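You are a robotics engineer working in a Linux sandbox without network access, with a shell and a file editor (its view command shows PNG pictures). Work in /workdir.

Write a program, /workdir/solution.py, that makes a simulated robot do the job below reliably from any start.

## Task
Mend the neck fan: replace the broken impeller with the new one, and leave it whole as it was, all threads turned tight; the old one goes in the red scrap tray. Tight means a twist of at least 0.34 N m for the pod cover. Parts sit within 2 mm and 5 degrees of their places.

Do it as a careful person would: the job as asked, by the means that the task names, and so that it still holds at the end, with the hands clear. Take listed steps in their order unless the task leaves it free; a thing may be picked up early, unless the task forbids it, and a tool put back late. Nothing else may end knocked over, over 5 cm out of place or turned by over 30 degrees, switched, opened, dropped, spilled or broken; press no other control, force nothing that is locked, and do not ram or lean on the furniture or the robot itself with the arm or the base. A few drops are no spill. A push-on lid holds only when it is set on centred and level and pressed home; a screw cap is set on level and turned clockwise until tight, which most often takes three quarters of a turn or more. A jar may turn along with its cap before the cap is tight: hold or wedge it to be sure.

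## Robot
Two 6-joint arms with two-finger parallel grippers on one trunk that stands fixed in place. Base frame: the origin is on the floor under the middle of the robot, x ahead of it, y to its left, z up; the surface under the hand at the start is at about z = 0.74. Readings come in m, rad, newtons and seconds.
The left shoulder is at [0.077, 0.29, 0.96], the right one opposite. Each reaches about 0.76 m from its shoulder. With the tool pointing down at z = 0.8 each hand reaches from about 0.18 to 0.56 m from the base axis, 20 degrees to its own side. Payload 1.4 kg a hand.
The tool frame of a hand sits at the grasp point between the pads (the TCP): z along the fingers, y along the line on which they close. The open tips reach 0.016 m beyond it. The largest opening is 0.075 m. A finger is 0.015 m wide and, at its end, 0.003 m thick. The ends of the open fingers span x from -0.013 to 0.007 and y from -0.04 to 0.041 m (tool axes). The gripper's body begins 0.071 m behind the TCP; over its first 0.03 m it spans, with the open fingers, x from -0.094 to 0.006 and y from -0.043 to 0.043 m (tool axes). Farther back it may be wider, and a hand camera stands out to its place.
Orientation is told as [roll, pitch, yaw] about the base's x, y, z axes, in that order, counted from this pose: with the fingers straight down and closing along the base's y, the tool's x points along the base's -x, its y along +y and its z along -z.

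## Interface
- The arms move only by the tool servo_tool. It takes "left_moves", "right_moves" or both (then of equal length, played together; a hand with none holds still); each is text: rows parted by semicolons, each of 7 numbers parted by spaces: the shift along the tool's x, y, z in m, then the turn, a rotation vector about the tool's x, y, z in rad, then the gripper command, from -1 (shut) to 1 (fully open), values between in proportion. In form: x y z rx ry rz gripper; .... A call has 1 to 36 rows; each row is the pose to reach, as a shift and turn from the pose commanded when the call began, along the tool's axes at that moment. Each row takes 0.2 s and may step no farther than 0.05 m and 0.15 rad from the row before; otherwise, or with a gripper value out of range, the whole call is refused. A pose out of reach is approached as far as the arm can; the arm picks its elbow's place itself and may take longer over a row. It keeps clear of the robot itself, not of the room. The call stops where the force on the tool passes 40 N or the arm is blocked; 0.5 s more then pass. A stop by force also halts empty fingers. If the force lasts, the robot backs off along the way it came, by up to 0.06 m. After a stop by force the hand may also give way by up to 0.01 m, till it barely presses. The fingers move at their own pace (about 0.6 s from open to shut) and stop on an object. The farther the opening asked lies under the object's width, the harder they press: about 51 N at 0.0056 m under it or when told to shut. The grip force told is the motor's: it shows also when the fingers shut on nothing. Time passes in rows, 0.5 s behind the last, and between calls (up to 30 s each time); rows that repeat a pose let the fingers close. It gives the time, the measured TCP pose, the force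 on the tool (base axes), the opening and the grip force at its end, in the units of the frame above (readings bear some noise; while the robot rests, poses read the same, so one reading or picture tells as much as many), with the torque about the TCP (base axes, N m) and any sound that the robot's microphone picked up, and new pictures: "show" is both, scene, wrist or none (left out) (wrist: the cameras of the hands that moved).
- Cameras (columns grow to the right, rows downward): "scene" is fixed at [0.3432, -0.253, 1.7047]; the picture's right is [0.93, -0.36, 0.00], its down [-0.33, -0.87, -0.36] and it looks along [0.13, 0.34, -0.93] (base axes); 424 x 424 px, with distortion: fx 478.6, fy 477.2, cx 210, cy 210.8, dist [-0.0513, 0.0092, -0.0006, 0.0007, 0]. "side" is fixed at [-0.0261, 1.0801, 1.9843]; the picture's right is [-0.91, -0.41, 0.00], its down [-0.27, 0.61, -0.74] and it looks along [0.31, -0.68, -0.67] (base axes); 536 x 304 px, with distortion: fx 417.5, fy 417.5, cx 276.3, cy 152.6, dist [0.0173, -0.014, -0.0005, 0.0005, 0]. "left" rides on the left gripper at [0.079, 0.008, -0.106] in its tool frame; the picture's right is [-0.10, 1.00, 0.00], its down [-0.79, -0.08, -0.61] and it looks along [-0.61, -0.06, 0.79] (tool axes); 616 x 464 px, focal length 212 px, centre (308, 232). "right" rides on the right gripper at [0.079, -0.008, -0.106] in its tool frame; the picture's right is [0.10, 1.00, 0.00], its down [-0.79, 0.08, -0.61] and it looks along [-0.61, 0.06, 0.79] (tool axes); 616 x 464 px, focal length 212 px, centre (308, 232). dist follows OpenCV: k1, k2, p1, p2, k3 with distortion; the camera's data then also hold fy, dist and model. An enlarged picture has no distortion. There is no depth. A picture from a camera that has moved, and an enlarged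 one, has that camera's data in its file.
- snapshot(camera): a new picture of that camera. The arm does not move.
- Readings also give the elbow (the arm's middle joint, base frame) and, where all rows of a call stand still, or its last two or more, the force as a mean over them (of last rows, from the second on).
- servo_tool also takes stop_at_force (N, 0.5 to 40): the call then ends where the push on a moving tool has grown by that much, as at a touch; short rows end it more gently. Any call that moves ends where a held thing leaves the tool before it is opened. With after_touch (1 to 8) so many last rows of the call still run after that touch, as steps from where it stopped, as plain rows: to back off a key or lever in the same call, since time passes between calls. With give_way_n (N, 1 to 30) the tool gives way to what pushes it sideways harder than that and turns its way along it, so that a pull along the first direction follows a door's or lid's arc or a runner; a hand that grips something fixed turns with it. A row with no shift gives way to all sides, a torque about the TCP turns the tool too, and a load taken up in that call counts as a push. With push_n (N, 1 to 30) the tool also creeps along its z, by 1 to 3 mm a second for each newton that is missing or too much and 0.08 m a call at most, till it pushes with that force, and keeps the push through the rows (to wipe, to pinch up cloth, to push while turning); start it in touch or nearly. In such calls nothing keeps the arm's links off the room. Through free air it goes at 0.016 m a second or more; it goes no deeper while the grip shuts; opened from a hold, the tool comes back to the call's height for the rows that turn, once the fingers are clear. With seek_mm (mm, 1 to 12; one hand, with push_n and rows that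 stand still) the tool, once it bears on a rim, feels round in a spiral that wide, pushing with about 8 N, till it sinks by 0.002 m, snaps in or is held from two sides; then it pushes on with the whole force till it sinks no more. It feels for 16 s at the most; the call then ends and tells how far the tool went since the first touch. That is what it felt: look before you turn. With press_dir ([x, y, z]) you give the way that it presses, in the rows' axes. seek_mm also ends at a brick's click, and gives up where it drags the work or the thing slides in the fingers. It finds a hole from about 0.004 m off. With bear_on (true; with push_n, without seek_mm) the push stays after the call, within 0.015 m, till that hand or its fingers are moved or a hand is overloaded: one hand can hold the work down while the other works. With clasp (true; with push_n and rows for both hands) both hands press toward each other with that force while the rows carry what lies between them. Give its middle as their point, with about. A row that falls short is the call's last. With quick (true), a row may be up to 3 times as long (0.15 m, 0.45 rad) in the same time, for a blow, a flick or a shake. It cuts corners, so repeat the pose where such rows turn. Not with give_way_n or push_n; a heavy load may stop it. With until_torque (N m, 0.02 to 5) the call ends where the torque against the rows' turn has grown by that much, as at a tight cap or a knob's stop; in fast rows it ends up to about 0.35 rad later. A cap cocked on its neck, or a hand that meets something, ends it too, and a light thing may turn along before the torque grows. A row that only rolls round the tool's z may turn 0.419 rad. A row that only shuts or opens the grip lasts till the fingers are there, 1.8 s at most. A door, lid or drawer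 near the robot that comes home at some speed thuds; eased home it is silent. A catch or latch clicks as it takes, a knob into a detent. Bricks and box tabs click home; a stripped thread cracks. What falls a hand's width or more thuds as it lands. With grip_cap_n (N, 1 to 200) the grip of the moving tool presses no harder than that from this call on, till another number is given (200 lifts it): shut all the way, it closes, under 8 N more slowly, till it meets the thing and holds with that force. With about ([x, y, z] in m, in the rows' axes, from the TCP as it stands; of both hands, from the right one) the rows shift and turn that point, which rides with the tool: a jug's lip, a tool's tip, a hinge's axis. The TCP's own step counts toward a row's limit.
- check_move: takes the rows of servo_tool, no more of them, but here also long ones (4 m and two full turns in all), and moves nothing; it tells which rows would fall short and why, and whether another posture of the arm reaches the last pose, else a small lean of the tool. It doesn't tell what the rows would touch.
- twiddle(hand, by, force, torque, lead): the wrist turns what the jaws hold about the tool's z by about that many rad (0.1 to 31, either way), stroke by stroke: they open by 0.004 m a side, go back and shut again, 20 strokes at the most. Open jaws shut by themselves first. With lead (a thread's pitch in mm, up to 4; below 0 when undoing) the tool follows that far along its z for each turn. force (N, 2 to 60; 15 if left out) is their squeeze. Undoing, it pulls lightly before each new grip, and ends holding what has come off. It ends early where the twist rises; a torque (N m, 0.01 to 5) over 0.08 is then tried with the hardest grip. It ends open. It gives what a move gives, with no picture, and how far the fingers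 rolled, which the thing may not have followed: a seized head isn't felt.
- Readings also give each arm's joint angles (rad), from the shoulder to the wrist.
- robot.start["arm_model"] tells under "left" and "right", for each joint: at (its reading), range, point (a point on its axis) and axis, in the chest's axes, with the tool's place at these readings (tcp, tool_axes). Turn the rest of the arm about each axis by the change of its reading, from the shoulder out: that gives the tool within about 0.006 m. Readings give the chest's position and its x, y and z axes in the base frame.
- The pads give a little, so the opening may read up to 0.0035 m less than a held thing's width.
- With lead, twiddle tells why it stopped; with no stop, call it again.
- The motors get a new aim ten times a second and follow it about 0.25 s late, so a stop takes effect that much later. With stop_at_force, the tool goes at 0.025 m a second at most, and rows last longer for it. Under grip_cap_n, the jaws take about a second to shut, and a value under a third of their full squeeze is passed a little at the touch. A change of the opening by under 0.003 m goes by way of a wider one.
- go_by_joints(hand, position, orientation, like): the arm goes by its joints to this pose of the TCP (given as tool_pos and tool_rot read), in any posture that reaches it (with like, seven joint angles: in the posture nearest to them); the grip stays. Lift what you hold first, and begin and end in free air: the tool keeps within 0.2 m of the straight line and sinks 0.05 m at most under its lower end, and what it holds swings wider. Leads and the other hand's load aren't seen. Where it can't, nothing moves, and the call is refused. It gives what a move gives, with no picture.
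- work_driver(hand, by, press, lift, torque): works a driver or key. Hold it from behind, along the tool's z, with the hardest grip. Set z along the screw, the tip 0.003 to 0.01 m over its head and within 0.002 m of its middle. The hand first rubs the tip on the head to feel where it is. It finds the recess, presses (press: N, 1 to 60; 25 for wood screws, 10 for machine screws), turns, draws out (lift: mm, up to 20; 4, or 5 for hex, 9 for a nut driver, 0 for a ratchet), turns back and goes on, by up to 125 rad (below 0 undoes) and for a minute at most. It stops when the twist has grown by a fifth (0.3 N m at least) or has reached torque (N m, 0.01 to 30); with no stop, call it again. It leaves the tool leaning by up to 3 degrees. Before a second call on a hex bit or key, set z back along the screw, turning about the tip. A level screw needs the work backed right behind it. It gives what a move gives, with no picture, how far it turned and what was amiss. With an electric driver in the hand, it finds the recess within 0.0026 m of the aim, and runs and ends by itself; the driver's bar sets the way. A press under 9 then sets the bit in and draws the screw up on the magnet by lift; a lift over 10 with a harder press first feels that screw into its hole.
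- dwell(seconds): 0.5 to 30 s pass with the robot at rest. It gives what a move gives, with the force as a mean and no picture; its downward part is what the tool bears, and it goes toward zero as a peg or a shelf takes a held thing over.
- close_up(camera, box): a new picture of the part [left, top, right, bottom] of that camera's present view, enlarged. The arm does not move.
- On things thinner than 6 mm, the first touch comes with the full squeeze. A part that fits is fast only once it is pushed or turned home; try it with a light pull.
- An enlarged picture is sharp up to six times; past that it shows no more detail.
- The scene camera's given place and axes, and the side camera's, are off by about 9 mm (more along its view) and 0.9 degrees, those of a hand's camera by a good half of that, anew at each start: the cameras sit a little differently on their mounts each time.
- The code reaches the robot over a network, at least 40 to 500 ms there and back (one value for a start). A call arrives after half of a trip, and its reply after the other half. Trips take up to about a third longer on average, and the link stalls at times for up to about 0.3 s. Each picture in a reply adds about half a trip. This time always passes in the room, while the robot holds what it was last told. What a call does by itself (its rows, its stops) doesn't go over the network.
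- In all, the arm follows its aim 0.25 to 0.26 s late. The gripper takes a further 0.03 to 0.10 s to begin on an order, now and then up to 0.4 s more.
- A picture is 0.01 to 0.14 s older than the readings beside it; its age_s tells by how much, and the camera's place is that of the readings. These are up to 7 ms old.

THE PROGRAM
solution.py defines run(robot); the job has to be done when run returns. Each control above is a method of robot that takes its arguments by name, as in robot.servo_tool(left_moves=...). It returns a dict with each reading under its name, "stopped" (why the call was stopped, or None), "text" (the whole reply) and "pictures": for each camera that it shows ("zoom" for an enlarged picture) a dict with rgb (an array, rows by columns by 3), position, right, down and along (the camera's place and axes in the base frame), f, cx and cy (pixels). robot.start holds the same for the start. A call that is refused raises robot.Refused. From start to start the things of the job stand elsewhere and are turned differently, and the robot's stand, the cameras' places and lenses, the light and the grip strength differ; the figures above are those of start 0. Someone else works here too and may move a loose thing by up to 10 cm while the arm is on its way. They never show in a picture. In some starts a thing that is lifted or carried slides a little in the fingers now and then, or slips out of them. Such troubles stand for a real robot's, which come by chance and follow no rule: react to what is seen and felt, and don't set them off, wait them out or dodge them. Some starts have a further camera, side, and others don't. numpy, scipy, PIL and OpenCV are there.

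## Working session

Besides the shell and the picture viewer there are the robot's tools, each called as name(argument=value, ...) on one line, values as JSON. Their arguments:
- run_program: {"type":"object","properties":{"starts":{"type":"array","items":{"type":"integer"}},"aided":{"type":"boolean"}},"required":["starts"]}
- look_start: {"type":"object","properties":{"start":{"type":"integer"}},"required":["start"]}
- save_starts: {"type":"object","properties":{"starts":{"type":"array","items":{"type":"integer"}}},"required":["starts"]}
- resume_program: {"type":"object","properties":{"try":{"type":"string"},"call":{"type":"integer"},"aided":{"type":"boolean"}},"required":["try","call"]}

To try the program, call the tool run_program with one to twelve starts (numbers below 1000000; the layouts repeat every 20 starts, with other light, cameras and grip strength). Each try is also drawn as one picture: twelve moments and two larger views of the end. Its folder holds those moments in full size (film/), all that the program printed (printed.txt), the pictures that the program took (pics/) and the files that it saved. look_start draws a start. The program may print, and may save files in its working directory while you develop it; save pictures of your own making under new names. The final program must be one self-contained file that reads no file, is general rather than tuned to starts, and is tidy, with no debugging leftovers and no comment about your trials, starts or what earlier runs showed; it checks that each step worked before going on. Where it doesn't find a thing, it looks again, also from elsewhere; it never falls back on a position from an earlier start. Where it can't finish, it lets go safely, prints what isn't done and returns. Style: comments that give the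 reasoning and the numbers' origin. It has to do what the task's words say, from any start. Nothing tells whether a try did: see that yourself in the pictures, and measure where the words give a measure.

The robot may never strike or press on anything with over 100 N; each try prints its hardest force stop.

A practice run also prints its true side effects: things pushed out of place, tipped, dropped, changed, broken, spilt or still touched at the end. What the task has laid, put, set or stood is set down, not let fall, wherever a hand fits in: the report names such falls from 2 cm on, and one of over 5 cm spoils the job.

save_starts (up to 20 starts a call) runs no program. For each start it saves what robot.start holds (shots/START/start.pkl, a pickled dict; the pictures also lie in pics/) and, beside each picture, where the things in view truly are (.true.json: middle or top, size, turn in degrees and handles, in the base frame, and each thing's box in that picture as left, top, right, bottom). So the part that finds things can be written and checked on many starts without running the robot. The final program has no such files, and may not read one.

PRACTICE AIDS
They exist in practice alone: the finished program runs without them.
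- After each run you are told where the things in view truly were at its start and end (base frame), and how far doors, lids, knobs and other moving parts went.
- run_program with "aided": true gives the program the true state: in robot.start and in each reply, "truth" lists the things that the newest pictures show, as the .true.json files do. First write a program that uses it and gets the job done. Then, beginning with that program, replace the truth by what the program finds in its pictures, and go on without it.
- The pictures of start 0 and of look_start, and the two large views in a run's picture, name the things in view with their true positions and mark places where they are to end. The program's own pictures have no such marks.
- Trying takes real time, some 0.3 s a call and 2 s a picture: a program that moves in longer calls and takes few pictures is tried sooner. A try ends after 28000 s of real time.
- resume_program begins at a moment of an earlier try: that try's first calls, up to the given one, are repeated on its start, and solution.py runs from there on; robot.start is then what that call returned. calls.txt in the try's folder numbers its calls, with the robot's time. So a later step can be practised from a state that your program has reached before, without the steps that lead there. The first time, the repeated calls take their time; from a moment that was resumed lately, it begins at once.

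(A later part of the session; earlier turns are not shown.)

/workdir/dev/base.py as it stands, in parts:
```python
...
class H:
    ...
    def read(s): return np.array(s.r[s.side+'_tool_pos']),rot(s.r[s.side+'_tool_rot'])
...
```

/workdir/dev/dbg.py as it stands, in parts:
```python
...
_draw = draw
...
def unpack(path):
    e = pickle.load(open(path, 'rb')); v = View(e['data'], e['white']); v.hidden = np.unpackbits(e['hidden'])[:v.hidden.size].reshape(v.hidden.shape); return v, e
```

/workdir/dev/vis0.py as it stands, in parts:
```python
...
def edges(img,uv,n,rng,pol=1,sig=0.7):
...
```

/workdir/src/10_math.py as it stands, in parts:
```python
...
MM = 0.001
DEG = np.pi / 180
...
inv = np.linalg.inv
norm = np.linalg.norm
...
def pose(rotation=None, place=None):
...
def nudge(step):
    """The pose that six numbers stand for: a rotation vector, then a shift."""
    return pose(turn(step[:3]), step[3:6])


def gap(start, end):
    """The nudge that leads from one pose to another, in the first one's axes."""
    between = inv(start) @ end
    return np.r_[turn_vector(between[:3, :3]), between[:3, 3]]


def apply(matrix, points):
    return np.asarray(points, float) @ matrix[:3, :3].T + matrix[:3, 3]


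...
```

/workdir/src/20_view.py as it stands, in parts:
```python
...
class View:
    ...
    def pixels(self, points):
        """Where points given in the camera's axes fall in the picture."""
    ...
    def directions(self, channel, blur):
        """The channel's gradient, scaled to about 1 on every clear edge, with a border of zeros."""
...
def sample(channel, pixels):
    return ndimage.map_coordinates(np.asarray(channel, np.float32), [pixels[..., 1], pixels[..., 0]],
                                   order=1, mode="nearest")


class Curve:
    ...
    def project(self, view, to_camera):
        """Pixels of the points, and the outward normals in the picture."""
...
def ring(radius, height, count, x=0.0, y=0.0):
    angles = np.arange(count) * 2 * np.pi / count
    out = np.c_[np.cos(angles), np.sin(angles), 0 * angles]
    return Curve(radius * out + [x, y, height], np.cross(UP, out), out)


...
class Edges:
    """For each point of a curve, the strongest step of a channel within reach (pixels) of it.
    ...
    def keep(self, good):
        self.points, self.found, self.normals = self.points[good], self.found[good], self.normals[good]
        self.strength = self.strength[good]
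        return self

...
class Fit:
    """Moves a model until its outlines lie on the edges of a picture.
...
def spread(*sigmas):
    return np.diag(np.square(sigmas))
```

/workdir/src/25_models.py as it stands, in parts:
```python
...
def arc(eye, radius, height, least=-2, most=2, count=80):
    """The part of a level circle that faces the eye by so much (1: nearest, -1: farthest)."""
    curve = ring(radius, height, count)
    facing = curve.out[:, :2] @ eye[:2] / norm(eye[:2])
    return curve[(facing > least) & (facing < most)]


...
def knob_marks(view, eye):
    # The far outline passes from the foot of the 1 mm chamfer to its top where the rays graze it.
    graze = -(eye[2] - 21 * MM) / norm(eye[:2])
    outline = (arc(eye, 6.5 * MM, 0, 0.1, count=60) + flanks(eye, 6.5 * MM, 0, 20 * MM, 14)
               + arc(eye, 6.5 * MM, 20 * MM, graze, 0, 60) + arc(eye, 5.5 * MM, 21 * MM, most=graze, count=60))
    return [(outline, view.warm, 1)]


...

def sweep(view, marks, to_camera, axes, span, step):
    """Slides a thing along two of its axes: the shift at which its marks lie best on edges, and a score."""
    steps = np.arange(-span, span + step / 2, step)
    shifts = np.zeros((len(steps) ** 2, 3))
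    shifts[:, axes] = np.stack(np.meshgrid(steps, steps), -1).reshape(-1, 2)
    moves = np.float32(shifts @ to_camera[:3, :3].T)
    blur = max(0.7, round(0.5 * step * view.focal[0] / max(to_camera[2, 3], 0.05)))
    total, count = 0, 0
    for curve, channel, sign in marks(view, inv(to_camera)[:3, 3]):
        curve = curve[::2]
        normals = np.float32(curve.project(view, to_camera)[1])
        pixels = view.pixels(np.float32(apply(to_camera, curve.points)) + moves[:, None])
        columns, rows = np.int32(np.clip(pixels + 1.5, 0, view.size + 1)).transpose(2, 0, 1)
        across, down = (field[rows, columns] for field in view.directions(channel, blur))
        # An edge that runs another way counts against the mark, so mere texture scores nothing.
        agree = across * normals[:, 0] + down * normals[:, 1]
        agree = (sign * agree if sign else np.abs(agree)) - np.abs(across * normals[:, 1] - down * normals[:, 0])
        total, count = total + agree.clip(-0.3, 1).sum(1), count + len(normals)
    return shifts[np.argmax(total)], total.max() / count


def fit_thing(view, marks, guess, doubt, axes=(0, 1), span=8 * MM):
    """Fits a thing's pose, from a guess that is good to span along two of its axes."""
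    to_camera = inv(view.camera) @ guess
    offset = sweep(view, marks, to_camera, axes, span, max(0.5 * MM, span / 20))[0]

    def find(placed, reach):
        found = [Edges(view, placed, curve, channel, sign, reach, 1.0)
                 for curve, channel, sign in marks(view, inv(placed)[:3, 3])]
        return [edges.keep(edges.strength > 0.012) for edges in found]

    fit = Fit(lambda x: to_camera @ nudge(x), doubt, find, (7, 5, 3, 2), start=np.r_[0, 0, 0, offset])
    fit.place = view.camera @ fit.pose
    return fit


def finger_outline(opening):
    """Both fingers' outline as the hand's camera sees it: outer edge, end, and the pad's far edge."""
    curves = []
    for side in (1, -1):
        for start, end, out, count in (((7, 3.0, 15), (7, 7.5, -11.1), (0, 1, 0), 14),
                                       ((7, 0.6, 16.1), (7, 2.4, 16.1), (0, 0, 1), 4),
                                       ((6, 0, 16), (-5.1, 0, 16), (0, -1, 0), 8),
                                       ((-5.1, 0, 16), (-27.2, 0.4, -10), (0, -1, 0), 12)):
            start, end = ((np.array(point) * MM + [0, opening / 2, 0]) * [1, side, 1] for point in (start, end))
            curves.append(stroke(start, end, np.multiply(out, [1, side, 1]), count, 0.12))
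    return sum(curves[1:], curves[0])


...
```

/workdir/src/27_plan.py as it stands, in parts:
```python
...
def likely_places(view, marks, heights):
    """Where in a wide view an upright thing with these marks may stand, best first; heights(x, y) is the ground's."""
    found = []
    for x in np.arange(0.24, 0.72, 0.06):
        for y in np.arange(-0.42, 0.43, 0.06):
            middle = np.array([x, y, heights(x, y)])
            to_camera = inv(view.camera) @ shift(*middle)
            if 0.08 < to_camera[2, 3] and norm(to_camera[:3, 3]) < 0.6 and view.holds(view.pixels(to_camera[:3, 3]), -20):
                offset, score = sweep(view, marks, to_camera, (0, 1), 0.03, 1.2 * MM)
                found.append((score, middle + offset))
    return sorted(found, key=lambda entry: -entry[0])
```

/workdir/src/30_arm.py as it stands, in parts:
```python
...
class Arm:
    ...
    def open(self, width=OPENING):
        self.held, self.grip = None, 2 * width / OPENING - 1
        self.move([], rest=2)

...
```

View /workdir/v/a.png

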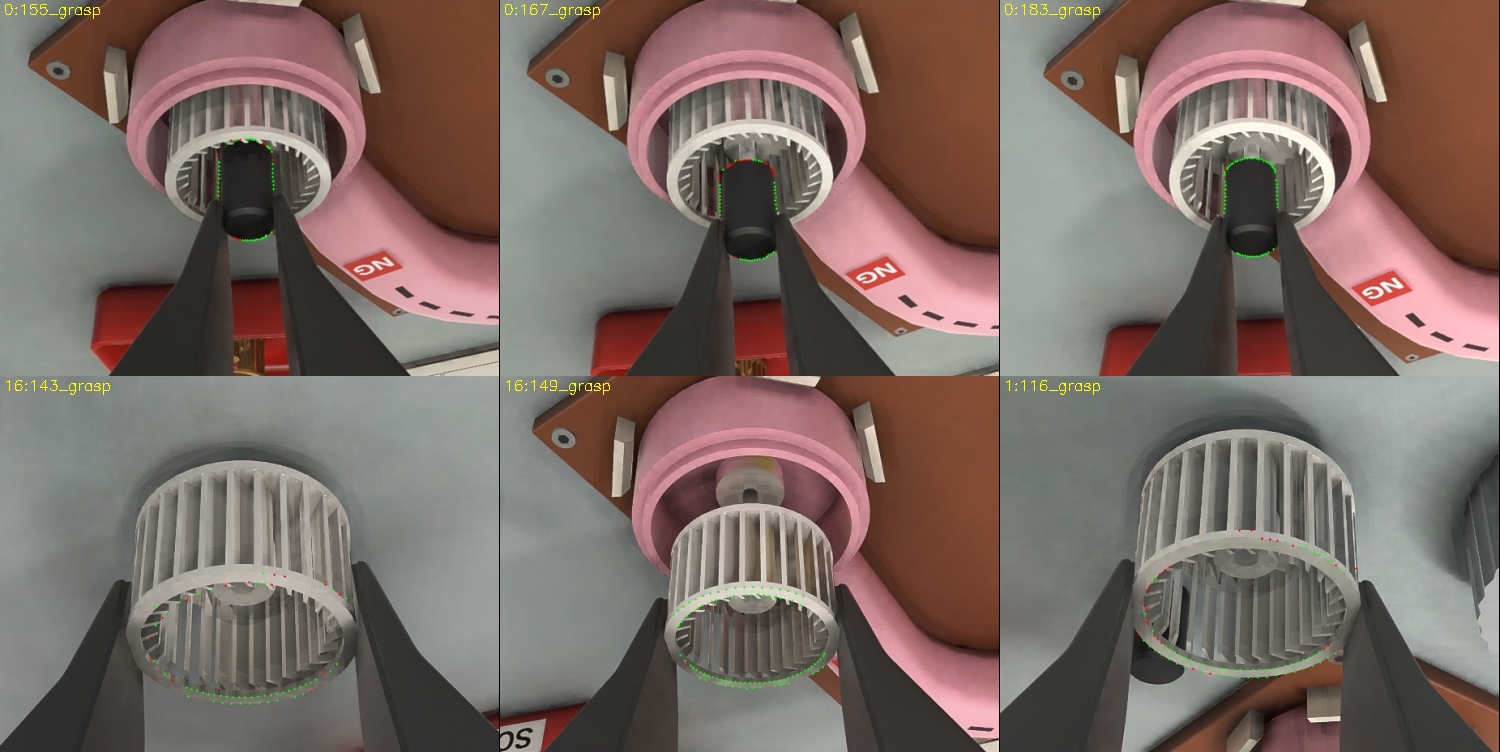

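```bash
cd /workdir; cat > dev/i2.py <<'E'
exec(open('dev/lib.py').read())
import re
def seqs(pattern='runs/02[1-9]_start*'):
    out=[]
    for run in sorted(glob.glob(pattern)):
        last=None
        for l in open(run+'/log.txt'):
            w=l.split()
            if w[2]=='shut': last=None
            if w[2]=='grasp':
                name=re.match(r'[a-z ]+',' '.join(w[3:])).group().strip()
                if last is None: last=[name,run,[]]; out.append(last)
                last[2].append(('%s/d/%03d_grasp.pkl'%(run,int(w[0])),float(w[-1])))
    return out
if __name__=='__main__':
  for name,r in (('new impeller',20*MM),('knob',6.5*MM)):
    rows=[]
    for n,run,fs in seqs():
        if n!=name: continue
        f=max(fs,key=lambda a:a[1]); v,e=unpack(f[0]); T=inv(v.camera)@e['place']; eye=inv(T)[:3,3]
        zs=np.arange(-2,26.1,.25)*MM
        prof=[np.mean(sample(v.grey,v.pixels(apply(T,arc(eye,r,z,.7).points)))) for z in zs]
        g=np.gradient(np.log(prof))
        pk=[(round(zs[i]/MM,2),round(float(g[i]),2)) for i in range(1,len(g)-1) if abs(g[i])>.012 and abs(g[i])>=abs(g[i-1]) and abs(g[i])>abs(g[i+1])]
        print(name,run[5:],f[1],' '.join('%g:%g'%p for p in pk), 'mid %.2f'%prof[50])
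E
python3 dev/i2.py
```

```text
new impeller 021_start5 0.77 -1:-0.05 -0.25:0.34 1.75:-0.1 3.25:-0.02 22.5:0.18 24:-0.05 mid 0.68
new impeller 022_start5 0.76 -1:-0.03 -0.25:0.36 2:-0.13 3.25:-0.02 22.5:0.19 24:-0.07 mid 0.77
new impeller 025_start0 0.72 -0.25:0.33 1.75:-0.13 3:-0.02 22.5:0.18 24:-0.08 mid 0.76
new impeller 025_start1 0.73 -1:-0.03 -0.25:0.39 1.75:-0.11 3:-0.03 17:-0.01 21:0.01 22.5:0.19 24:-0.07 mid 0.65
new impeller 025_start12 0.8 -1:-0.01 -0.25:0.41 2:-0.05 3.5:-0.02 5.75:-0.02 22.5:0.21 24:0.02 mid 0.79
new impeller 025_start16 0.79 -0.25:0.44 2:-0.03 3:-0.03 4.25:-0.01 22.5:0.26 24:0.04 mid 0.82
new impeller 025_start7 0.89 -1.75:-0.03 -0.25:0.46 1.75:0.06 2.25:-0.05 3.25:-0.04 4.75:-0.02 22.5:0.18 24:0.08 mid 0.76
new impeller 025_start8 0.85 -1.75:-0.03 -0.75:-0.07 -0.25:0.45 0.5:-0.02 2:-0.02 3:-0.03 3.75:-0.03 4.25:-0.02 5:-0.02 6.5:-0.01 22.5:0.25 24:0.09 mid 0.93
knob 021_start5 0.98 0:-0.71 20:0.06 20.5:-0.02 21.75:-0.26 mid 0.24
knob 021_start5 0.98 0:-0.58 20:0.09 21.75:-0.18 24.25:-0.01 mid 0.22
knob 022_start5 0.98 0:-0.69 20:0.07 21:-0.02 21.75:-0.23 24.75:-0.02 mid 0.24
knob 022_start5 0.96 0:-0.52 6.75:-0.01 7.25:0.01 20:0.1 20.5:-0.02 21.75:-0.19 mid 0.24
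knob 025_start0 1.0 0:-0.74 19.75:0.04 21.5:-0.18 mid 0.22
knob 025_start0 0.98 -0.75:0.01 0:-0.44 20:0.19 20.75:-0.02 21.75:-0.25 23:-0.02 mid 0.30
knob 025_start1 1.0 0:-0.73 6.75:-0.02 7.25:0.02 20:-0.04 21.75:-0.18 23:-0.01 25.5:0.01 mid 0.24
knob 025_start1 1.0 0:-0.55 7.25:0.01 19.75:0.02 21:-0.02 21.75:-0.15 mid 0.25
knob 025_start12 0.98 0:-0.73 20:-0.12 21:-0.03 21.75:0.14 24.5:0.1 25:0.1 mid 0.26
knob 025_start16 0.97 0:-0.73 6.75:-0.02 7.25:0.02 18.25:-0.01 20:-0.02 20.5:-0.03 21.5:-0.1 25:0.1 mid 0.22
knob 025_start7 1.0 0:-0.61 20.75:-0.03 21.75:-0.21 23:-0.01 mid 0.24
knob 025_start7 0.98 0:-0.3 19.5:-0.04 20.5:-0.02 21.25:-0.08 mid 0.22
knob 025_start8 1.0 0:-0.69 21.75:-0.15 24:-0.02 mid 0.23
knob 025_start8 0.98 -0.75:-0.02 0:-0.43 19.75:0.26 20.75:-0.04 21.5:-0.27 22.75:-0.03 23.5:-0.02 24.5:-0.03 mid 0.22
```

```bash
cd /workdir; cat > dev/i3.py <<'E'
import sys; __name__='x'
exec(open('dev/i2.py').read())
def imp2(view, eye):
    return [(ring(17.5 * MM, 24 * MM, 70), view.grey, 0), (ring(20 * MM, 24 * MM, 60), view.grey, 0),
            (arc(eye, 20*MM, 22.5*MM, 0.3), view.grey, -1), (arc(eye, 20*MM, -0.1*MM, 0.3), view.grey, -1)]
def imp3(view, eye):
    m=imp2(view,eye); m[1]=(arc(eye,20*MM,24*MM,most=0.3,count=70),view.grey,0); return m
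def knob2(view, eye):
    if not hasattr(view,'dark'): view.dark=np.minimum(view.even.max(2),0.5)
    c=knob_marks(view,eye)[0][0]
    return [(c, view.dark, 1), (arc(eye, 5.5*MM, 21*MM, 0.3, count=50), view.dark, 0)]
def knob3(view, eye): return knob2(view,eye)[:1]
rng=np.random.default_rng(0)
P2=spread(.5 * DEG, 1.5 * DEG, 1e-4, 2 * MM, 0.7 * MM, 2 * MM)
tests={'new impeller':[impeller_marks,imp2,imp3],'broken impeller':[impeller_marks,imp2,imp3],'knob':[knob_marks,knob2,knob3]}
for name in sys.argv[1:]:
  for marks in tests[name]:
    print('==',name,marks.__name__)
    for n,run,fs in seqs():
        if n!=name: continue
        V=[unpack(f[0]) for f in fs[:14]]
        good=[inv(v.camera)@e['place'] for (v,e),f in zip(V,fs) if f[1]>=0.9*max(g[1] for g in fs[:14])]
        ref=good[len(good)//2]; R=[];S=[]
        for v,e in V:
            g=v.camera@ref@nudge(np.r_[0,rng.normal()*DEG,0,rng.uniform(-3,3)*MM,rng.uniform(-1,1)*MM,rng.uniform(-3,3)*MM])
            f=fit_thing(v,marks,g,P2,(0,2),6*MM); R.append(gap(ref,f.pose)); S.append(f.share)
        R=np.array(R)[:,[1,3,4,5]]/[DEG,MM,MM,MM]; med=np.median(R,0)
        print(run[5:],len(V),'med',med,'maxdev',abs(R-med).max(0),'share %.2f-%.2f'%(min(S),max(S)))
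E
python3 dev/i3.py "new impeller" knob
```

```text
== new impeller impeller_marks
021_start5 10 med [ 0.01 -0.02 -0.01  0.02] maxdev [0.09 0.19 0.02 0.12] share 0.69-0.77
022_start5 6 med [-0.02  0.02  0.01 -0.02] maxdev [1.58 1.49 0.16 0.88] share 0.59-0.76
025_start0 6 med [ 0.03 -0.04 -0.01  0.01] maxdev [0.52 1.57 0.08 0.69] share 0.54-0.72
025_start1 7 med [ 0.   -0.02  0.02  0.01] maxdev [0.08 0.19 0.03 0.14] share 0.70-0.75
025_start12 5 med [-0.    0.01  0.   -0.  ] maxdev [0.1  0.14 0.01 0.05] share 0.65-0.80
025_start16 8 med [ 0.01 -0.03  0.02  0.06] maxdev [0.73 1.3  0.14 0.87] share 0.44-0.80
025_start7 7 med [ 0.05  0.02  0.   -0.06] maxdev [2.11 0.08 0.01 0.07] share 0.39-0.89
025_start8 5 med [ 0.02 -0.02  0.01  0.02] maxdev [0.05 0.09 0.05 0.07] share 0.79-0.85
== new impeller imp2
021_start5 10 med [ 0.1  -0.35 -0.02  0.21] maxdev [1.57 2.07 0.19 2.9 ] share 0.64-0.93
022_start5 6 med [ 0.02 -0.19 -0.01  0.11] maxdev [1.57 2.08 0.19 2.87] share 0.64-0.91
025_start0 6 med [ 0.08 -0.41 -0.02  0.19] maxdev [2.61 1.79 0.06 1.  ] share 0.38-0.92
025_start1 7 med [ 0.07 -0.25  0.    0.16] maxdev [1.59 1.94 0.15 2.83] share 0.59-0.93
025_start12 5 med [ 0.03 -0.12  0.01  0.07] maxdev [1.56 2.02 0.33 2.67] share 0.63-0.88
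025_start16 8 med [ 0.04 -0.12  0.03  0.08] maxdev [1.52 1.83 0.17 2.55] share 0.69-0.88
025_start7 7 med [ 0.12 -0.22  0.02  0.09] maxdev [1.45 1.74 0.25 2.51] share 0.63-0.90
025_start8 5 med [ 0.05 -0.13  0.04  0.09] maxdev [0.02 0.02 0.03 0.02] share 0.89-0.92
== new impeller imp3
021_start5 10 med [ 0.09 -0.36 -0.03  0.22] maxdev [1.69 2.12 0.18 2.96] share 0.57-0.92
022_start5 6 med [ 0.01 -0.19 -0.01  0.12] maxdev [0.01 0.06 0.02 0.05] share 0.86-0.91
025_start0 6 med [ 0.07 -0.41 -0.02  0.2 ] maxdev [1.57 1.5  0.01 1.97] share 0.58-0.90
025_start1 7 med [ 0.06 -0.23  0.    0.17] maxdev [1.59 1.77 0.12 2.7 ] share 0.64-0.93
025_start12 5 med [ 0.04 -0.12  0.01  0.08] maxdev [1.61 2.03 0.34 2.7 ] share 0.58-0.90
025_start16 8 med [ 0.05 -0.13  0.03  0.08] maxdev [1.56 1.8  0.18 2.53] share 0.68-0.89
025_start7 7 med [ 0.13 -0.21  0.03  0.1 ] maxdev [1.49 1.7  0.24 2.49] share 0.63-0.89
025_start8 5 med [ 0.06 -0.14  0.04  0.09] maxdev [1.64 1.94 0.1  2.7 ] share 0.61-0.92
== knob knob_marks
021_start5 1 med [ 0.02 -0.   -0.   -0.  ] maxdev [0. 0. 0. 0.] share 0.98-0.98
021_start5 6 med [ 0.02 -0.01 -0.    0.  ] maxdev [1.87 0.33 0.1  0.51] share 0.69-0.98
022_start5 1 med [ 0.12  0.02  0.   -0.03] maxdev [0. 0. 0. 0.] share 0.98-0.98
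022_start5 7 med [ 0.07 -0.15 -0.05  0.14] maxdev [1.39 0.37 0.05 0.41] share 0.79-0.96
025_start0 1 med [ 0.21  0.03  0.   -0.05] maxdev [0. 0. 0. 0.] share 1.00-1.00
025_start0 14 med [ 0.31  0.14 -0.2  -0.15] maxdev [1.35 1.99 0.43 1.29] share 0.56-0.98
025_start1 1 med [-0.22 -0.04 -0.    0.06] maxdev [0. 0. 0. 0.] share 1.00-1.00
025_start1 5 med [ 0.8   0.29  0.06 -0.35] maxdev [1.14 0.51 0.09 0.56] share 0.69-1.00
025_start12 1 med [-0.12  0.    0.    0.01] maxdev [0. 0. 0. 0.] share 0.98-0.98
025_start16 1 med [-0.23 -0.01  0.    0.03] maxdev [0. 0. 0. 0.] share 0.97-0.97
025_start7 1 med [ 0.02  0.   -0.   -0.  ] maxdev [0. 0. 0. 0.] share 1.00-1.00
025_start7 6 med [-0.52 -0.03  0.02  0.1 ] maxdev [1.75 0.7  0.15 0.74] share 0.75-0.98
025_start8 1 med [ 0.23  0.02  0.   -0.05] maxdev [0. 0. 0. 0.] share 1.00-1.00
025_start8 5 med [ 0.05  0.1  -0.   -0.03] maxdev [0.7  0.38 0.12 0.3 ] share 0.73-0.98
== knob knob2
021_start5 1 med [-0.12  0.54  0.03 -0.4 ] maxdev [0. 0. 0. 0.] share 0.91-0.91
021_start5 6 med [ 0.54  0.76  0.07 -0.7 ] maxdev [0.43 0.64 0.1  0.62] share 0.75-0.88
022_start5 1 med [-0.22  0.52  0.03 -0.39] maxdev [0. 0. 0. 0.] share 0.88-0.88
022_start5 7 med [-0.02  0.78  0.02 -0.65] maxdev [0.3  0.58 0.14 0.55] share 0.62-0.84
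025_start0 1 med [-0.49  0.31  0.   -0.16] maxdev [0. 0. 0. 0.] share 0.83-0.83
025_start0 14 med [-0.14  0.64 -0.19 -0.5 ] maxdev [0.15 0.6  0.31 0.43] share 0.62-0.84
025_start1 1 med [-0.16  0.2   0.02 -0.14] maxdev [0. 0. 0. 0.] share 0.91-0.91
025_start1 5 med [-1.02  0.31 -0.   -0.14] maxdev [0.21 0.41 0.04 0.37] share 0.61-0.88
025_start12 1 med [ 0.87  0.74  0.04 -0.44] maxdev [0. 0. 0. 0.] share 0.79-0.79
025_start16 1 med [ 0.29  0.22 -0.   -0.15] maxdev [0. 0. 0. 0.] share 0.89-0.89
025_start7 1 med [-0.49  0.67  0.03 -0.48] maxdev [0. 0. 0. 0.] share 0.76-0.76
025_start7 6 med [-2.68  0.37  0.07  0.02] maxdev [0.33 0.69 0.12 0.58] share 0.60-0.74
025_start8 1 med [-0.57  0.56  0.03 -0.34] maxdev [0. 0. 0. 0.] share 0.81-0.81
025_start8 5 med [-0.49  0.15 -0.   -0.05] maxdev [0.14 0.4  0.15 0.25] share 0.64-0.95
== knob knob3
021_start5 1 med [ 1.21  0.8   0.05 -0.77] maxdev [0. 0. 0. 0.] share 0.98-0.98
021_start5 6 med [ 0.09  0.51  0.04 -0.36] maxdev [1.75 0.75 0.06 0.86] share 0.73-0.92
022_start5 1 med [ 1.28  0.89  0.07 -0.89] maxdev [0. 0. 0. 0.] share 0.94-0.94
022_start5 7 med [ 0.85  0.91  0.08 -0.81] maxdev [2.35 1.12 0.18 1.12] share 0.74-0.88
025_start0 1 med [ 1.23  0.61  0.02 -0.59] maxdev [0. 0. 0. 0.] share 0.99-0.99
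025_start0 14 med [ 1.02  0.81 -0.23 -0.84] maxdev [1.26 0.89 0.22 0.9 ] share 0.54-0.97
025_start1 1 med [ 1.15  0.51  0.04 -0.57] maxdev [0. 0. 0. 0.] share 1.00-1.00
025_start1 5 med [ 0.6   0.64  0.06 -0.64] maxdev [0.74 0.38 0.05 0.37] share 0.71-0.97
025_start12 1 med [-0.26  0.87  0.02 -0.42] maxdev [0. 0. 0. 0.] share 0.80-0.80
025_start16 1 med [ 0.2   0.24  0.01 -0.15] maxdev [0. 0. 0. 0.] share 0.94-0.94
025_start7 1 med [ 1.29  1.05  0.05 -1.02] maxdev [0. 0. 0. 0.] share 0.98-0.98
025_start7 6 med [ 0.13  0.89  0.08 -0.69] maxdev [1.83 0.79 0.11 0.77] share 0.78-0.84
025_start8 1 med [ 0.83  0.86  0.08 -0.74] maxdev [0. 0. 0. 0.] share 0.80-0.80
025_start8 5 med [ 0.6   0.28 -0.01 -0.29] maxdev [1.37 0.81 0.11 0.7 ] share 0.69-0.98
```

```bash
cd /workdir; python3 - <<'E'
s=open('src/25_models.py').read()
a=s.index('def sweep('); b=s.index('def finger_outline')
s=s[:a]+'''def sweep(view, marks, to_camera, axes, span, step):
    """Slides a thing along two of its axes: all the shifts tried, and how well its marks lie on edges at each."""
    steps = np.arange(-span, span + step / 2, step)
    shifts = np.zeros((len(steps) ** 2, 3))
    shifts[:, axes] = np.stack(np.meshgrid(steps, steps), -1).reshape(-1, 2)
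    moves = np.float32(shifts @ to_camera[:3, :3].T)
    blur = max(0.7, round(0.5 * step * view.focal[0] / max(to_camera[2, 3], 0.05)))
    total, count = 0, 0
    for curve, channel, sign in marks(view, inv(to_camera)[:3, 3]):
        curve = curve[::2]
        normals = np.float32(curve.project(view, to_camera)[1])
        pixels = view.pixels(np.float32(apply(to_camera, curve.points)) + moves[:, None])
        columns, rows = np.int32(np.clip(pixels + 1.5, 0, view.size + 1)).transpose(2, 0, 1)
        across, down = (field[rows, columns] for field in view.directions(channel, blur))
        # An edge that runs another way counts against the mark, so mere texture scores nothing.
        agree = across * normals[:, 0] + down * normals[:, 1]
        agree = (sign * agree if sign else np.abs(agree)) - np.abs(across * normals[:, 1] - down * normals[:, 0])
        total, count = total + agree.clip(-0.3, 1).sum(1), count + len(normals)
    return shifts, total / count


def fit_thing(view, marks, guess, doubt, axes=(0, 1), span=8 * MM):
    """Fits a thing's pose, from a guess that is good to span along two of its axes.

    Its rims lie so close together that one may pass for another, so the best four starts are all fitted."""
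    to_camera = inv(view.camera) @ guess
    shifts, scores = sweep(view, marks, to_camera, axes, span, max(0.5 * MM, span / 20))
    pixels = view.pixels(apply(to_camera, shifts))

    def find(placed, reach):
        found = [Edges(view, placed, curve, channel, sign, reach, 1.0)
                 for curve, channel, sign in marks(view, inv(placed)[:3, 3])]
        return [edges.keep(edges.strength > 0.012) for edges in found]

    fits = []
    while len(fits) < 4 and scores.max() > -1:
        best = np.argmax(scores)
        fits.append(Fit(lambda x: to_camera @ nudge(x), doubt, find, (5, 4, 3, 2), start=np.r_[0, 0, 0, shifts[best]]))
        scores[norm(pixels - pixels[best], axis=1) < 6] = -1
    fit = max(fits, key=lambda fit: sum(fit.hits))
    fit.place = view.camera @ fit.pose
    return fit


'''+s[b:]
open('src/25_models.py','w').write(s)
s=open('src/27_plan.py').read()
s=s.replace('''                offset, score = sweep(view, marks, to_camera, (0, 1), 0.03, 1.2 * MM)
                found.append((score, middle + offset))''','''                shifts, scores = sweep(view, marks, to_camera, (0, 1), 0.03, 1.2 * MM)
                found.append((scores.max(), middle + shifts[scores.argmax()]))''')
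open('src/27_plan.py','w').write(s)
s=open('dev/i3.py').read()
s=s.replace("def knob3(view, eye): return knob2(view,eye)[:1]","def knob3(view, eye): return knob_marks(view,eye)+[(arc(eye, 5.5*MM, 21*MM, 0.3, count=50), view.warm, 0)]")
s=s.replace("'knob':[knob_marks,knob2,knob3]","'knob':[knob_marks,knob3]").replace("[impeller_marks,imp2,imp3]","[imp2,imp3]")
open('dev/i3.py','w').write(s)
E
time python3 dev/i3.py "new impeller" "broken impeller" knob | awk '$2!=1 || /broken/'
```

```text
== new impeller imp2
021_start5 10 med [ 0.11 -0.34 -0.01  0.21] maxdev [1.52 1.94 0.13 2.73] share 0.68-0.93
022_start5 6 med [ 0.03 -0.17 -0.01  0.1 ] maxdev [1.54 1.92 0.16 2.72] share 0.72-0.92
025_start0 6 med [ 0.09 -0.41 -0.02  0.19] maxdev [1.56 1.53 0.09 1.98] share 0.63-0.92
025_start1 7 med [ 0.07 -0.24  0.01  0.15] maxdev [1.43 1.81 0.14 2.64] share 0.66-0.93
025_start12 5 med [ 0.02 -0.13  0.01  0.07] maxdev [1.52 1.81 0.26 2.43] share 0.59-0.88
025_start16 8 med [ 0.04 -0.14  0.05  0.1 ] maxdev [1.51 1.86 0.15 2.57] share 0.61-0.90
025_start7 7 med [ 0.12 -0.22  0.03  0.09] maxdev [1.49 1.79 0.27 2.55] share 0.59-0.90
025_start8 5 med [ 0.05 -0.15  0.04  0.09] maxdev [0.02 0.03 0.02 0.02] share 0.89-0.92
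== new impeller imp3
021_start5 10 med [ 0.09 -0.33 -0.02  0.21] maxdev [1.6  1.92 0.17 2.73] share 0.68-0.92
022_start5 6 med [ 0.01 -0.19 -0.01  0.12] maxdev [1.62 2.06 0.19 2.86] share 0.57-0.91
025_start0 6 med [ 0.07 -0.41 -0.02  0.2 ] maxdev [3.15 3.26 0.17 4.15] share 0.48-0.91
025_start1 7 med [ 0.04 -0.26 -0.    0.17] maxdev [1.63 1.89 0.14 2.79] share 0.55-0.93
025_start12 5 med [ 0.04 -0.13  0.01  0.08] maxdev [1.61 2.03 0.34 2.7 ] share 0.61-0.90
025_start16 8 med [ 0.05 -0.12  0.02  0.08] maxdev [1.57 1.81 0.18 2.53] share 0.70-0.89
025_start7 7 med [ 0.12 -0.24  0.03  0.11] maxdev [1.49 1.7  0.29 2.47] share 0.51-0.89
025_start8 5 med [ 0.06 -0.14  0.04  0.09] maxdev [0.01 0.03 0.03 0.01] share 0.87-0.92
== broken impeller imp2
== broken impeller imp3
== knob knob_marks
021_start5 6 med [ 0.11  0.07 -0.   -0.05] maxdev [0.86 0.26 0.04 0.27] share 0.71-0.98
022_start5 7 med [ 0.17 -0.04 -0.03  0.09] maxdev [1.61 0.46 0.07 0.63] share 0.79-0.96
025_start0 14 med [ 0.56  0.24 -0.24 -0.3 ] maxdev [1.14 2.37 0.33 1.71] share 0.63-0.97
025_start1 5 med [ 0.42  0.07  0.01 -0.09] maxdev [1.07 0.34 0.26 0.4 ] share 0.69-1.00
025_start7 6 med [-0.43  0.04  0.02  0.03] maxdev [1.76 0.76 0.12 0.79] share 0.73-0.98
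025_start8 5 med [-0.1   0.03 -0.   -0.04] maxdev [0.8  0.41 0.12 0.42] share 0.73-0.98
== knob knob3
021_start5 6 med [ 0.2   0.12  0.01 -0.11] maxdev [0.11 0.25 0.03 0.2 ] share 0.73-0.94
022_start5 7 med [-0.28 -0.05 -0.06  0.1 ] maxdev [0.19 0.27 0.08 0.18] share 0.72-0.92
025_start0 14 med [-0.21  0.15 -0.18 -0.11] maxdev [0.46 1.84 0.43 1.15] share 0.62-0.94
025_start1 5 med [-1.18 -0.17 -0.03  0.31] maxdev [0.2  0.27 0.01 0.22] share 0.59-0.94
025_start7 6 med [-3.05 -0.43 -0.    0.71] maxdev [0.22 0.5  0.12 0.4 ] share 0.63-0.87
025_start8 5 med [-0.52  0.05 -0.    0.02] maxdev [0.11 0.35 0.12 0.25] share 0.74-0.96
real	0m14.049s
user	0m13.725s
sys	0m0.516s
```

```bash
cd /workdir; cat > dev/i4.py <<'E'
import sys; __name__='x'; sys.argv=['x']
exec(open('dev/i3.py').read())
n,run,fs=[s for s in seqs() if s[0]=='new impeller'][3]
V=[unpack(f[0]) for f in fs]; ref=inv(V[-1][0].camera)@V[-1][1]['place']
for v,e in V:
  for t in range(3):
    d=np.r_[0,rng.normal()*DEG,0,rng.uniform(-3,3)*MM,rng.uniform(-1,1)*MM,rng.uniform(-3,3)*MM]
    g=v.camera@ref@nudge(d); f=fit_thing(v,imp2,g,P2,(0,2),6*MM)
    if f.share<.8:
        print(d/[DEG,DEG,DEG,MM,MM,MM],gap(ref,f.pose)/[DEG,DEG,DEG,MM,MM,MM],f.hits); bad=(v,f)
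_draw('v/a.png',bad[0],[bad[1]],1.5)
E
python3 dev/i4.py
```

```text
[ 0.    0.9   0.   -0.7   0.99  2.89] [ 0.    1.54 -0.    1.5   0.19 -2.44] [45, 27, 20, 28]
[ 0.    1.8   0.    2.    0.57 -1.56] [-0.1   1.57  0.    1.55  0.13 -2.53] [41, 30, 20, 28]
[ 0.   -0.44  0.   -1.81 -0.82  0.48] [ 0.17 -1.49  0.   -2.27 -0.17  3.1 ] [33, 17, 20, 28]
[ 0.    1.82  0.    2.97  0.9  -0.24] [-0.12  1.61  0.    1.51  0.13 -2.51] [44, 29, 20, 25]
```

View /workdir/v/a.png

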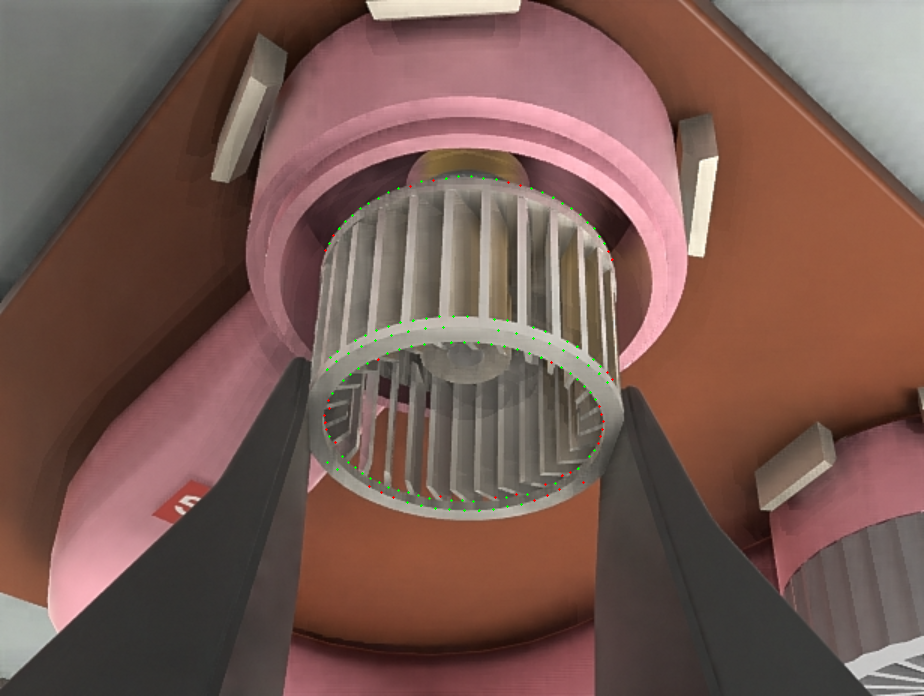

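```bash
cd /workdir; python3 - <<'E'
s=open('src/25_models.py').read()
s=s.replace("    pixels = view.pixels(apply(to_camera, shifts))\n\n    def find","\n    def find")
s=s.replace("scores[norm(pixels - pixels[best], axis=1) < 6] = -1","scores[norm(shifts - shifts[best], axis=1) < 1.3 * MM] = -1")
s=s.replace("len(fits) < 4","len(fits) < 6").replace("best four starts","best six starts")
open('src/25_models.py','w').write(s)
s=open('dev/i3.py').read()
s=s.replace("m=imp2(view,eye); m[1]=(arc(eye,20*MM,24*MM,most=0.3,count=70),view.grey,0); return m","m=imp2(view,eye); m.append((arc(eye,17.5*MM,22.5*MM,most=-0.5,count=70),view.grey,0)); return m")
s=s.replace("rng.uniform(-1,1)*MM","rng.uniform(-.3,.3)*MM")
open('dev/i3.py','w').write(s)
E
time python3 dev/i3.py "new impeller" "broken impeller" knob | awk '$2!=1 || /broken/ || 1' | awk '/==/{k=$2} k!="knob" || $2!=1'
```

```text
== new impeller imp2
021_start5 10 med [ 0.1  -0.34 -0.02  0.21] maxdev [0.03 0.07 0.02 0.05] share 0.87-0.93
022_start5 6 med [ 0.02 -0.18 -0.01  0.1 ] maxdev [0.02 0.04 0.02 0.03] share 0.87-0.92
025_start0 6 med [ 0.09 -0.41 -0.02  0.2 ] maxdev [0.03 0.09 0.02 0.06] share 0.82-0.91
025_start1 7 med [ 0.07 -0.24  0.    0.16] maxdev [0.03 0.05 0.01 0.04] share 0.90-0.94
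025_start12 5 med [ 0.02 -0.13  0.01  0.07] maxdev [0.1  0.08 0.01 0.05] share 0.79-0.89
025_start16 8 med [ 0.04 -0.14  0.03  0.09] maxdev [0.02 0.04 0.16 1.14] share 0.83-0.90
025_start7 7 med [ 0.12 -0.22  0.03  0.09] maxdev [0.07 0.05 0.02 0.03] share 0.82-0.90
025_start8 5 med [ 0.05 -0.14  0.04  0.09] maxdev [1.51 1.76 0.12 2.5 ] share 0.69-0.92
== new impeller imp3
021_start5 10 med [ 0.11 -0.35 -0.01  0.21] maxdev [0.04 0.07 0.02 0.04] share 0.84-0.89
022_start5 6 med [ 0.03 -0.17 -0.01  0.09] maxdev [0.02 0.04 0.02 0.02] share 0.83-0.88
025_start0 6 med [ 0.08 -0.42 -0.03  0.2 ] maxdev [1.61 1.66 0.05 2.13] share 0.68-0.86
025_start1 7 med [ 0.07 -0.23  0.    0.15] maxdev [0.03 0.06 0.01 0.05] share 0.85-0.92
025_start12 5 med [ 0.03 -0.13  0.01  0.07] maxdev [0.1  0.08 0.02 0.05] share 0.77-0.88
025_start16 8 med [ 0.04 -0.14  0.03  0.09] maxdev [0.01 0.04 0.17 1.15] share 0.80-0.87
025_start7 7 med [ 0.11 -0.22  0.03  0.09] maxdev [0.05 0.06 0.02 0.04] share 0.81-0.86
025_start8 5 med [ 0.05 -0.15  0.04  0.1 ] maxdev [1.48 1.82 0.08 2.52] share 0.68-0.89
== broken impeller imp2
021_start5 1 med [ 0.02 -0.13 -0.01  0.09] maxdev [0. 0. 0. 0.] share 0.92-0.92
022_start5 1 med [ 0.04 -0.16 -0.01  0.1 ] maxdev [0. 0. 0. 0.] share 0.90-0.90
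025_start0 1 med [ 0.86 -2.49 -0.06  2.14] maxdev [0. 0. 0. 0.] share 0.61-0.61
025_start1 1 med [-0.02 -0.03  0.01  0.03] maxdev [0. 0. 0. 0.] share 0.89-0.89
025_start12 1 med [ 0.03 -0.35  0.03  0.13] maxdev [0. 0. 0. 0.] share 0.86-0.86
025_start16 1 med [-0.06  0.08 -0.02 -0.04] maxdev [0. 0. 0. 0.] share 0.87-0.87
025_start7 1 med [ 0.14 -0.41 -0.02  0.26] maxdev [0. 0. 0. 0.] share 0.87-0.87
025_start8 1 med [ 0.11 -0.43 -0.05  0.25] maxdev [0. 0. 0. 0.] share 0.84-0.84
== broken impeller imp3
021_start5 1 med [ 0.04 -0.12 -0.    0.06] maxdev [0. 0. 0. 0.] share 0.91-0.91
022_start5 1 med [ 0.05 -0.15 -0.    0.08] maxdev [0. 0. 0. 0.] share 0.88-0.88
025_start0 1 med [ 0.79 -2.55 -0.05  2.21] maxdev [0. 0. 0. 0.] share 0.60-0.60
025_start1 1 med [-0.01 -0.02  0.01  0.01] maxdev [0. 0. 0. 0.] share 0.87-0.87
025_start12 1 med [ 0.04 -0.34  0.03  0.13] maxdev [0. 0. 0. 0.] share 0.81-0.81
025_start16 1 med [-0.05  0.08 -0.02 -0.04] maxdev [0. 0. 0. 0.] share 0.82-0.82
025_start7 1 med [ 0.17 -0.39 -0.02  0.22] maxdev [0. 0. 0. 0.] share 0.85-0.85
025_start8 1 med [ 0.12 -0.43 -0.05  0.24] maxdev [0. 0. 0. 0.] share 0.80-0.80
== knob knob_marks
021_start5 6 med [ 0.1   0.07 -0.01 -0.05] maxdev [0.9  0.26 0.04 0.28] share 0.71-0.98
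022_start5 7 med [ 0.18 -0.05 -0.03  0.09] maxdev [1.62 0.46 0.07 0.63] share 0.79-0.96
025_start0 14 med [ 0.56  0.23 -0.21 -0.25] maxdev [1.07 2.24 0.3  1.6 ] share 0.63-0.97
025_start1 5 med [ 0.32  0.18  0.02 -0.17] maxdev [0.96 0.45 0.05 0.47] share 0.69-1.00
025_start7 6 med [-0.42  0.05  0.03  0.02] maxdev [1.73 0.77 0.12 0.79] share 0.73-0.98
025_start8 5 med [-0.12  0.04 -0.   -0.04] maxdev [0.78 0.41 0.12 0.42] share 0.73-0.98
== knob knob3
021_start5 6 med [ 0.2   0.12  0.01 -0.1 ] maxdev [0.16 0.25 0.03 0.19] share 0.71-0.94
022_start5 7 med [-0.29 -0.05 -0.07  0.09] maxdev [0.19 0.27 0.08 0.19] share 0.72-0.92
025_start0 14 med [-0.21  0.13 -0.2  -0.1 ] maxdev [0.53 2.02 0.43 1.26] share 0.64-0.94
025_start1 5 med [-1.18 -0.14 -0.02  0.28] maxdev [0.2  0.3  0.02 0.25] share 0.62-0.94
025_start7 6 med [-3.05 -0.43 -0.    0.71] maxdev [0.22 0.5  0.12 0.4 ] share 0.64-0.87
025_start8 5 med [-0.52  0.09 -0.    0.02] maxdev [0.11 0.39 0.13 0.25] share 0.74-0.96
real	0m18.890s
user	0m18.723s
sys	0m0.352s
```

```bash
cd /workdir; cat > dev/i5.py <<'E'
import sys; __name__='x'; sys.argv=['x']
exec(open('dev/i3.py').read())
ims=[]
for k,tag in enumerate(('025_start7','025_start0')):
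  n,run,fs=[s for s in seqs() if s[0]=='knob' and tag in s[1]][-1]
  V=[unpack(f[0]) for f in fs]; ref=inv(V[0][0].camera)@V[0][1]['place']
  for j,(v,e) in enumerate(V):
    f=fit_thing(v,knob3,v.camera@ref,P2,(0,2),6*MM); print(fs[j][0][-13:],gap(ref,f.pose)/[DEG,DEG,DEG,MM,MM,MM],f.hits,round(f.share,2))
    if j in ((0,2,5) if k==0 else (0,6,9)):
        _draw('v/t.png',v,[f],1); im=cv2.imread('v/t.png'); c=v.pixels(apply(f.pose,(0,0,.011))); r=v.focal[0]*.014/f.pose[2,3]
        ims.append(cv2.resize(cv2.getRectSubPix(im,(int(1.6*r),int(2*r)),tuple(map(float,c))),(260,325),interpolation=cv2.INTER_CUBIC))
cv2.imwrite('v/a.png',(255*(np.hstack(ims)/255)**.6).astype(np.uint8))
E
python3 dev/i5.py
```

```text
161_grasp.pkl [-0.01 -0.59  0.   -0.11 -0.01  0.16] [59, 8] 0.84
163_grasp.pkl [-0.02 -0.34  0.    0.35  0.01 -0.25] [56, 8] 0.85
165_grasp.pkl [ 0.35 -0.38  0.    0.33  0.17 -0.23] [41, 9] 0.66
167_grasp.pkl [-0.17 -0.53 -0.    0.28 -0.02 -0.17] [53, 6] 0.79
169_grasp.pkl [-0.01 -0.36  0.    0.34  0.02 -0.22] [54, 6] 0.8
171_grasp.pkl [-0.12 -0.63 -0.    0.36 -0.04 -0.2 ] [56, 9] 0.87
143_grasp.pkl [-0.06 -0.38 -0.   -0.06  0.    0.09] [61, 15] 0.94
145_grasp.pkl [-0.18 -0.2   0.    0.13 -0.06 -0.1 ] [53, 13] 0.82
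147_grasp.pkl [-0.35 -0.16 -0.    0.13 -0.14 -0.11] [41, 13] 0.68
149_grasp.pkl [ 0.44 -0.21  0.    0.38  0.22 -0.27] [40, 13] 0.66
151_grasp.pkl [-0.11 -0.24 -0.    0.34 -0.04 -0.24] [40, 12] 0.65
153_grasp.pkl [-0.6  -0.11 -0.   -0.3  -0.29  0.18] [38, 12] 0.64
155_grasp.pkl [-1.07  0.29  0.   -1.92 -0.42  1.19] [41, 14] 0.71
157_grasp.pkl [ 0.45 -0.31  0.    0.56  0.18 -0.36] [40, 15] 0.69
159_grasp.pkl [-0.99 -0.16 -0.   -0.6  -0.37  0.39] [41, 15] 0.72
161_grasp.pkl [-0.89 -0.08 -0.   -0.72 -0.35  0.44] [45, 13] 0.74
163_grasp.pkl [-0.58 -0.23 -0.    0.16 -0.21 -0.12] [48, 12] 0.75
165_grasp.pkl [-0.76 -0.15 -0.   -0.27 -0.34  0.15] [42, 13] 0.71
167_grasp.pkl [-0.6  -0.32 -0.    0.2  -0.24 -0.13] [46, 17] 0.8
169_grasp.pkl [-0.53 -0.21 -0.    0.18 -0.2  -0.12] [50, 16] 0.84
171_grasp.pkl [-0.52 -0.27 -0.    0.22 -0.18 -0.14] [54, 16] 0.9
173_grasp.pkl [-0.47 -0.19 -0.    0.16 -0.17 -0.11] [53, 15] 0.87
175_grasp.pkl [-0.47 -0.08 -0.    0.16 -0.18 -0.13] [54, 14] 0.87
177_grasp.pkl [-0.6  -0.05 -0.    0.12 -0.2  -0.12] [54, 15] 0.88
179_grasp.pkl [-0.64 -1.17 -0.   -1.34 -0.1   1.34] [39, 15] 0.69
181_grasp.pkl [-0.52  0.09  0.    0.01 -0.22 -0.06] [44, 14] 0.75
183_grasp.pkl [-0.55  0.05  0.    0.14 -0.22 -0.16] [60, 14] 0.95
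185_grasp.pkl [-0.77  0.06  0.   -0.11 -0.32 -0.  ] [51, 16] 0.86
187_grasp.pkl [-0.72  0.11  0.    0.04 -0.3  -0.11] [52, 15] 0.86
189_grasp.pkl [-0.09  0.04 -0.    0.33  0.02 -0.29] [40, 14] 0.68
191_grasp.pkl [-0.74  0.04  0.    0.12 -0.29 -0.15] [35, 13] 0.62
193_grasp.pkl [-0.63  0.08  0.    0.16 -0.23 -0.18] [54, 13] 0.85
195_grasp.pkl [-0.87  0.19  0.   -0.22 -0.41  0.05] [42, 12] 0.69
197_grasp.pkl [ 0.43  0.63 -0.   -1.55  0.42  0.85] [33, 14] 0.59
```

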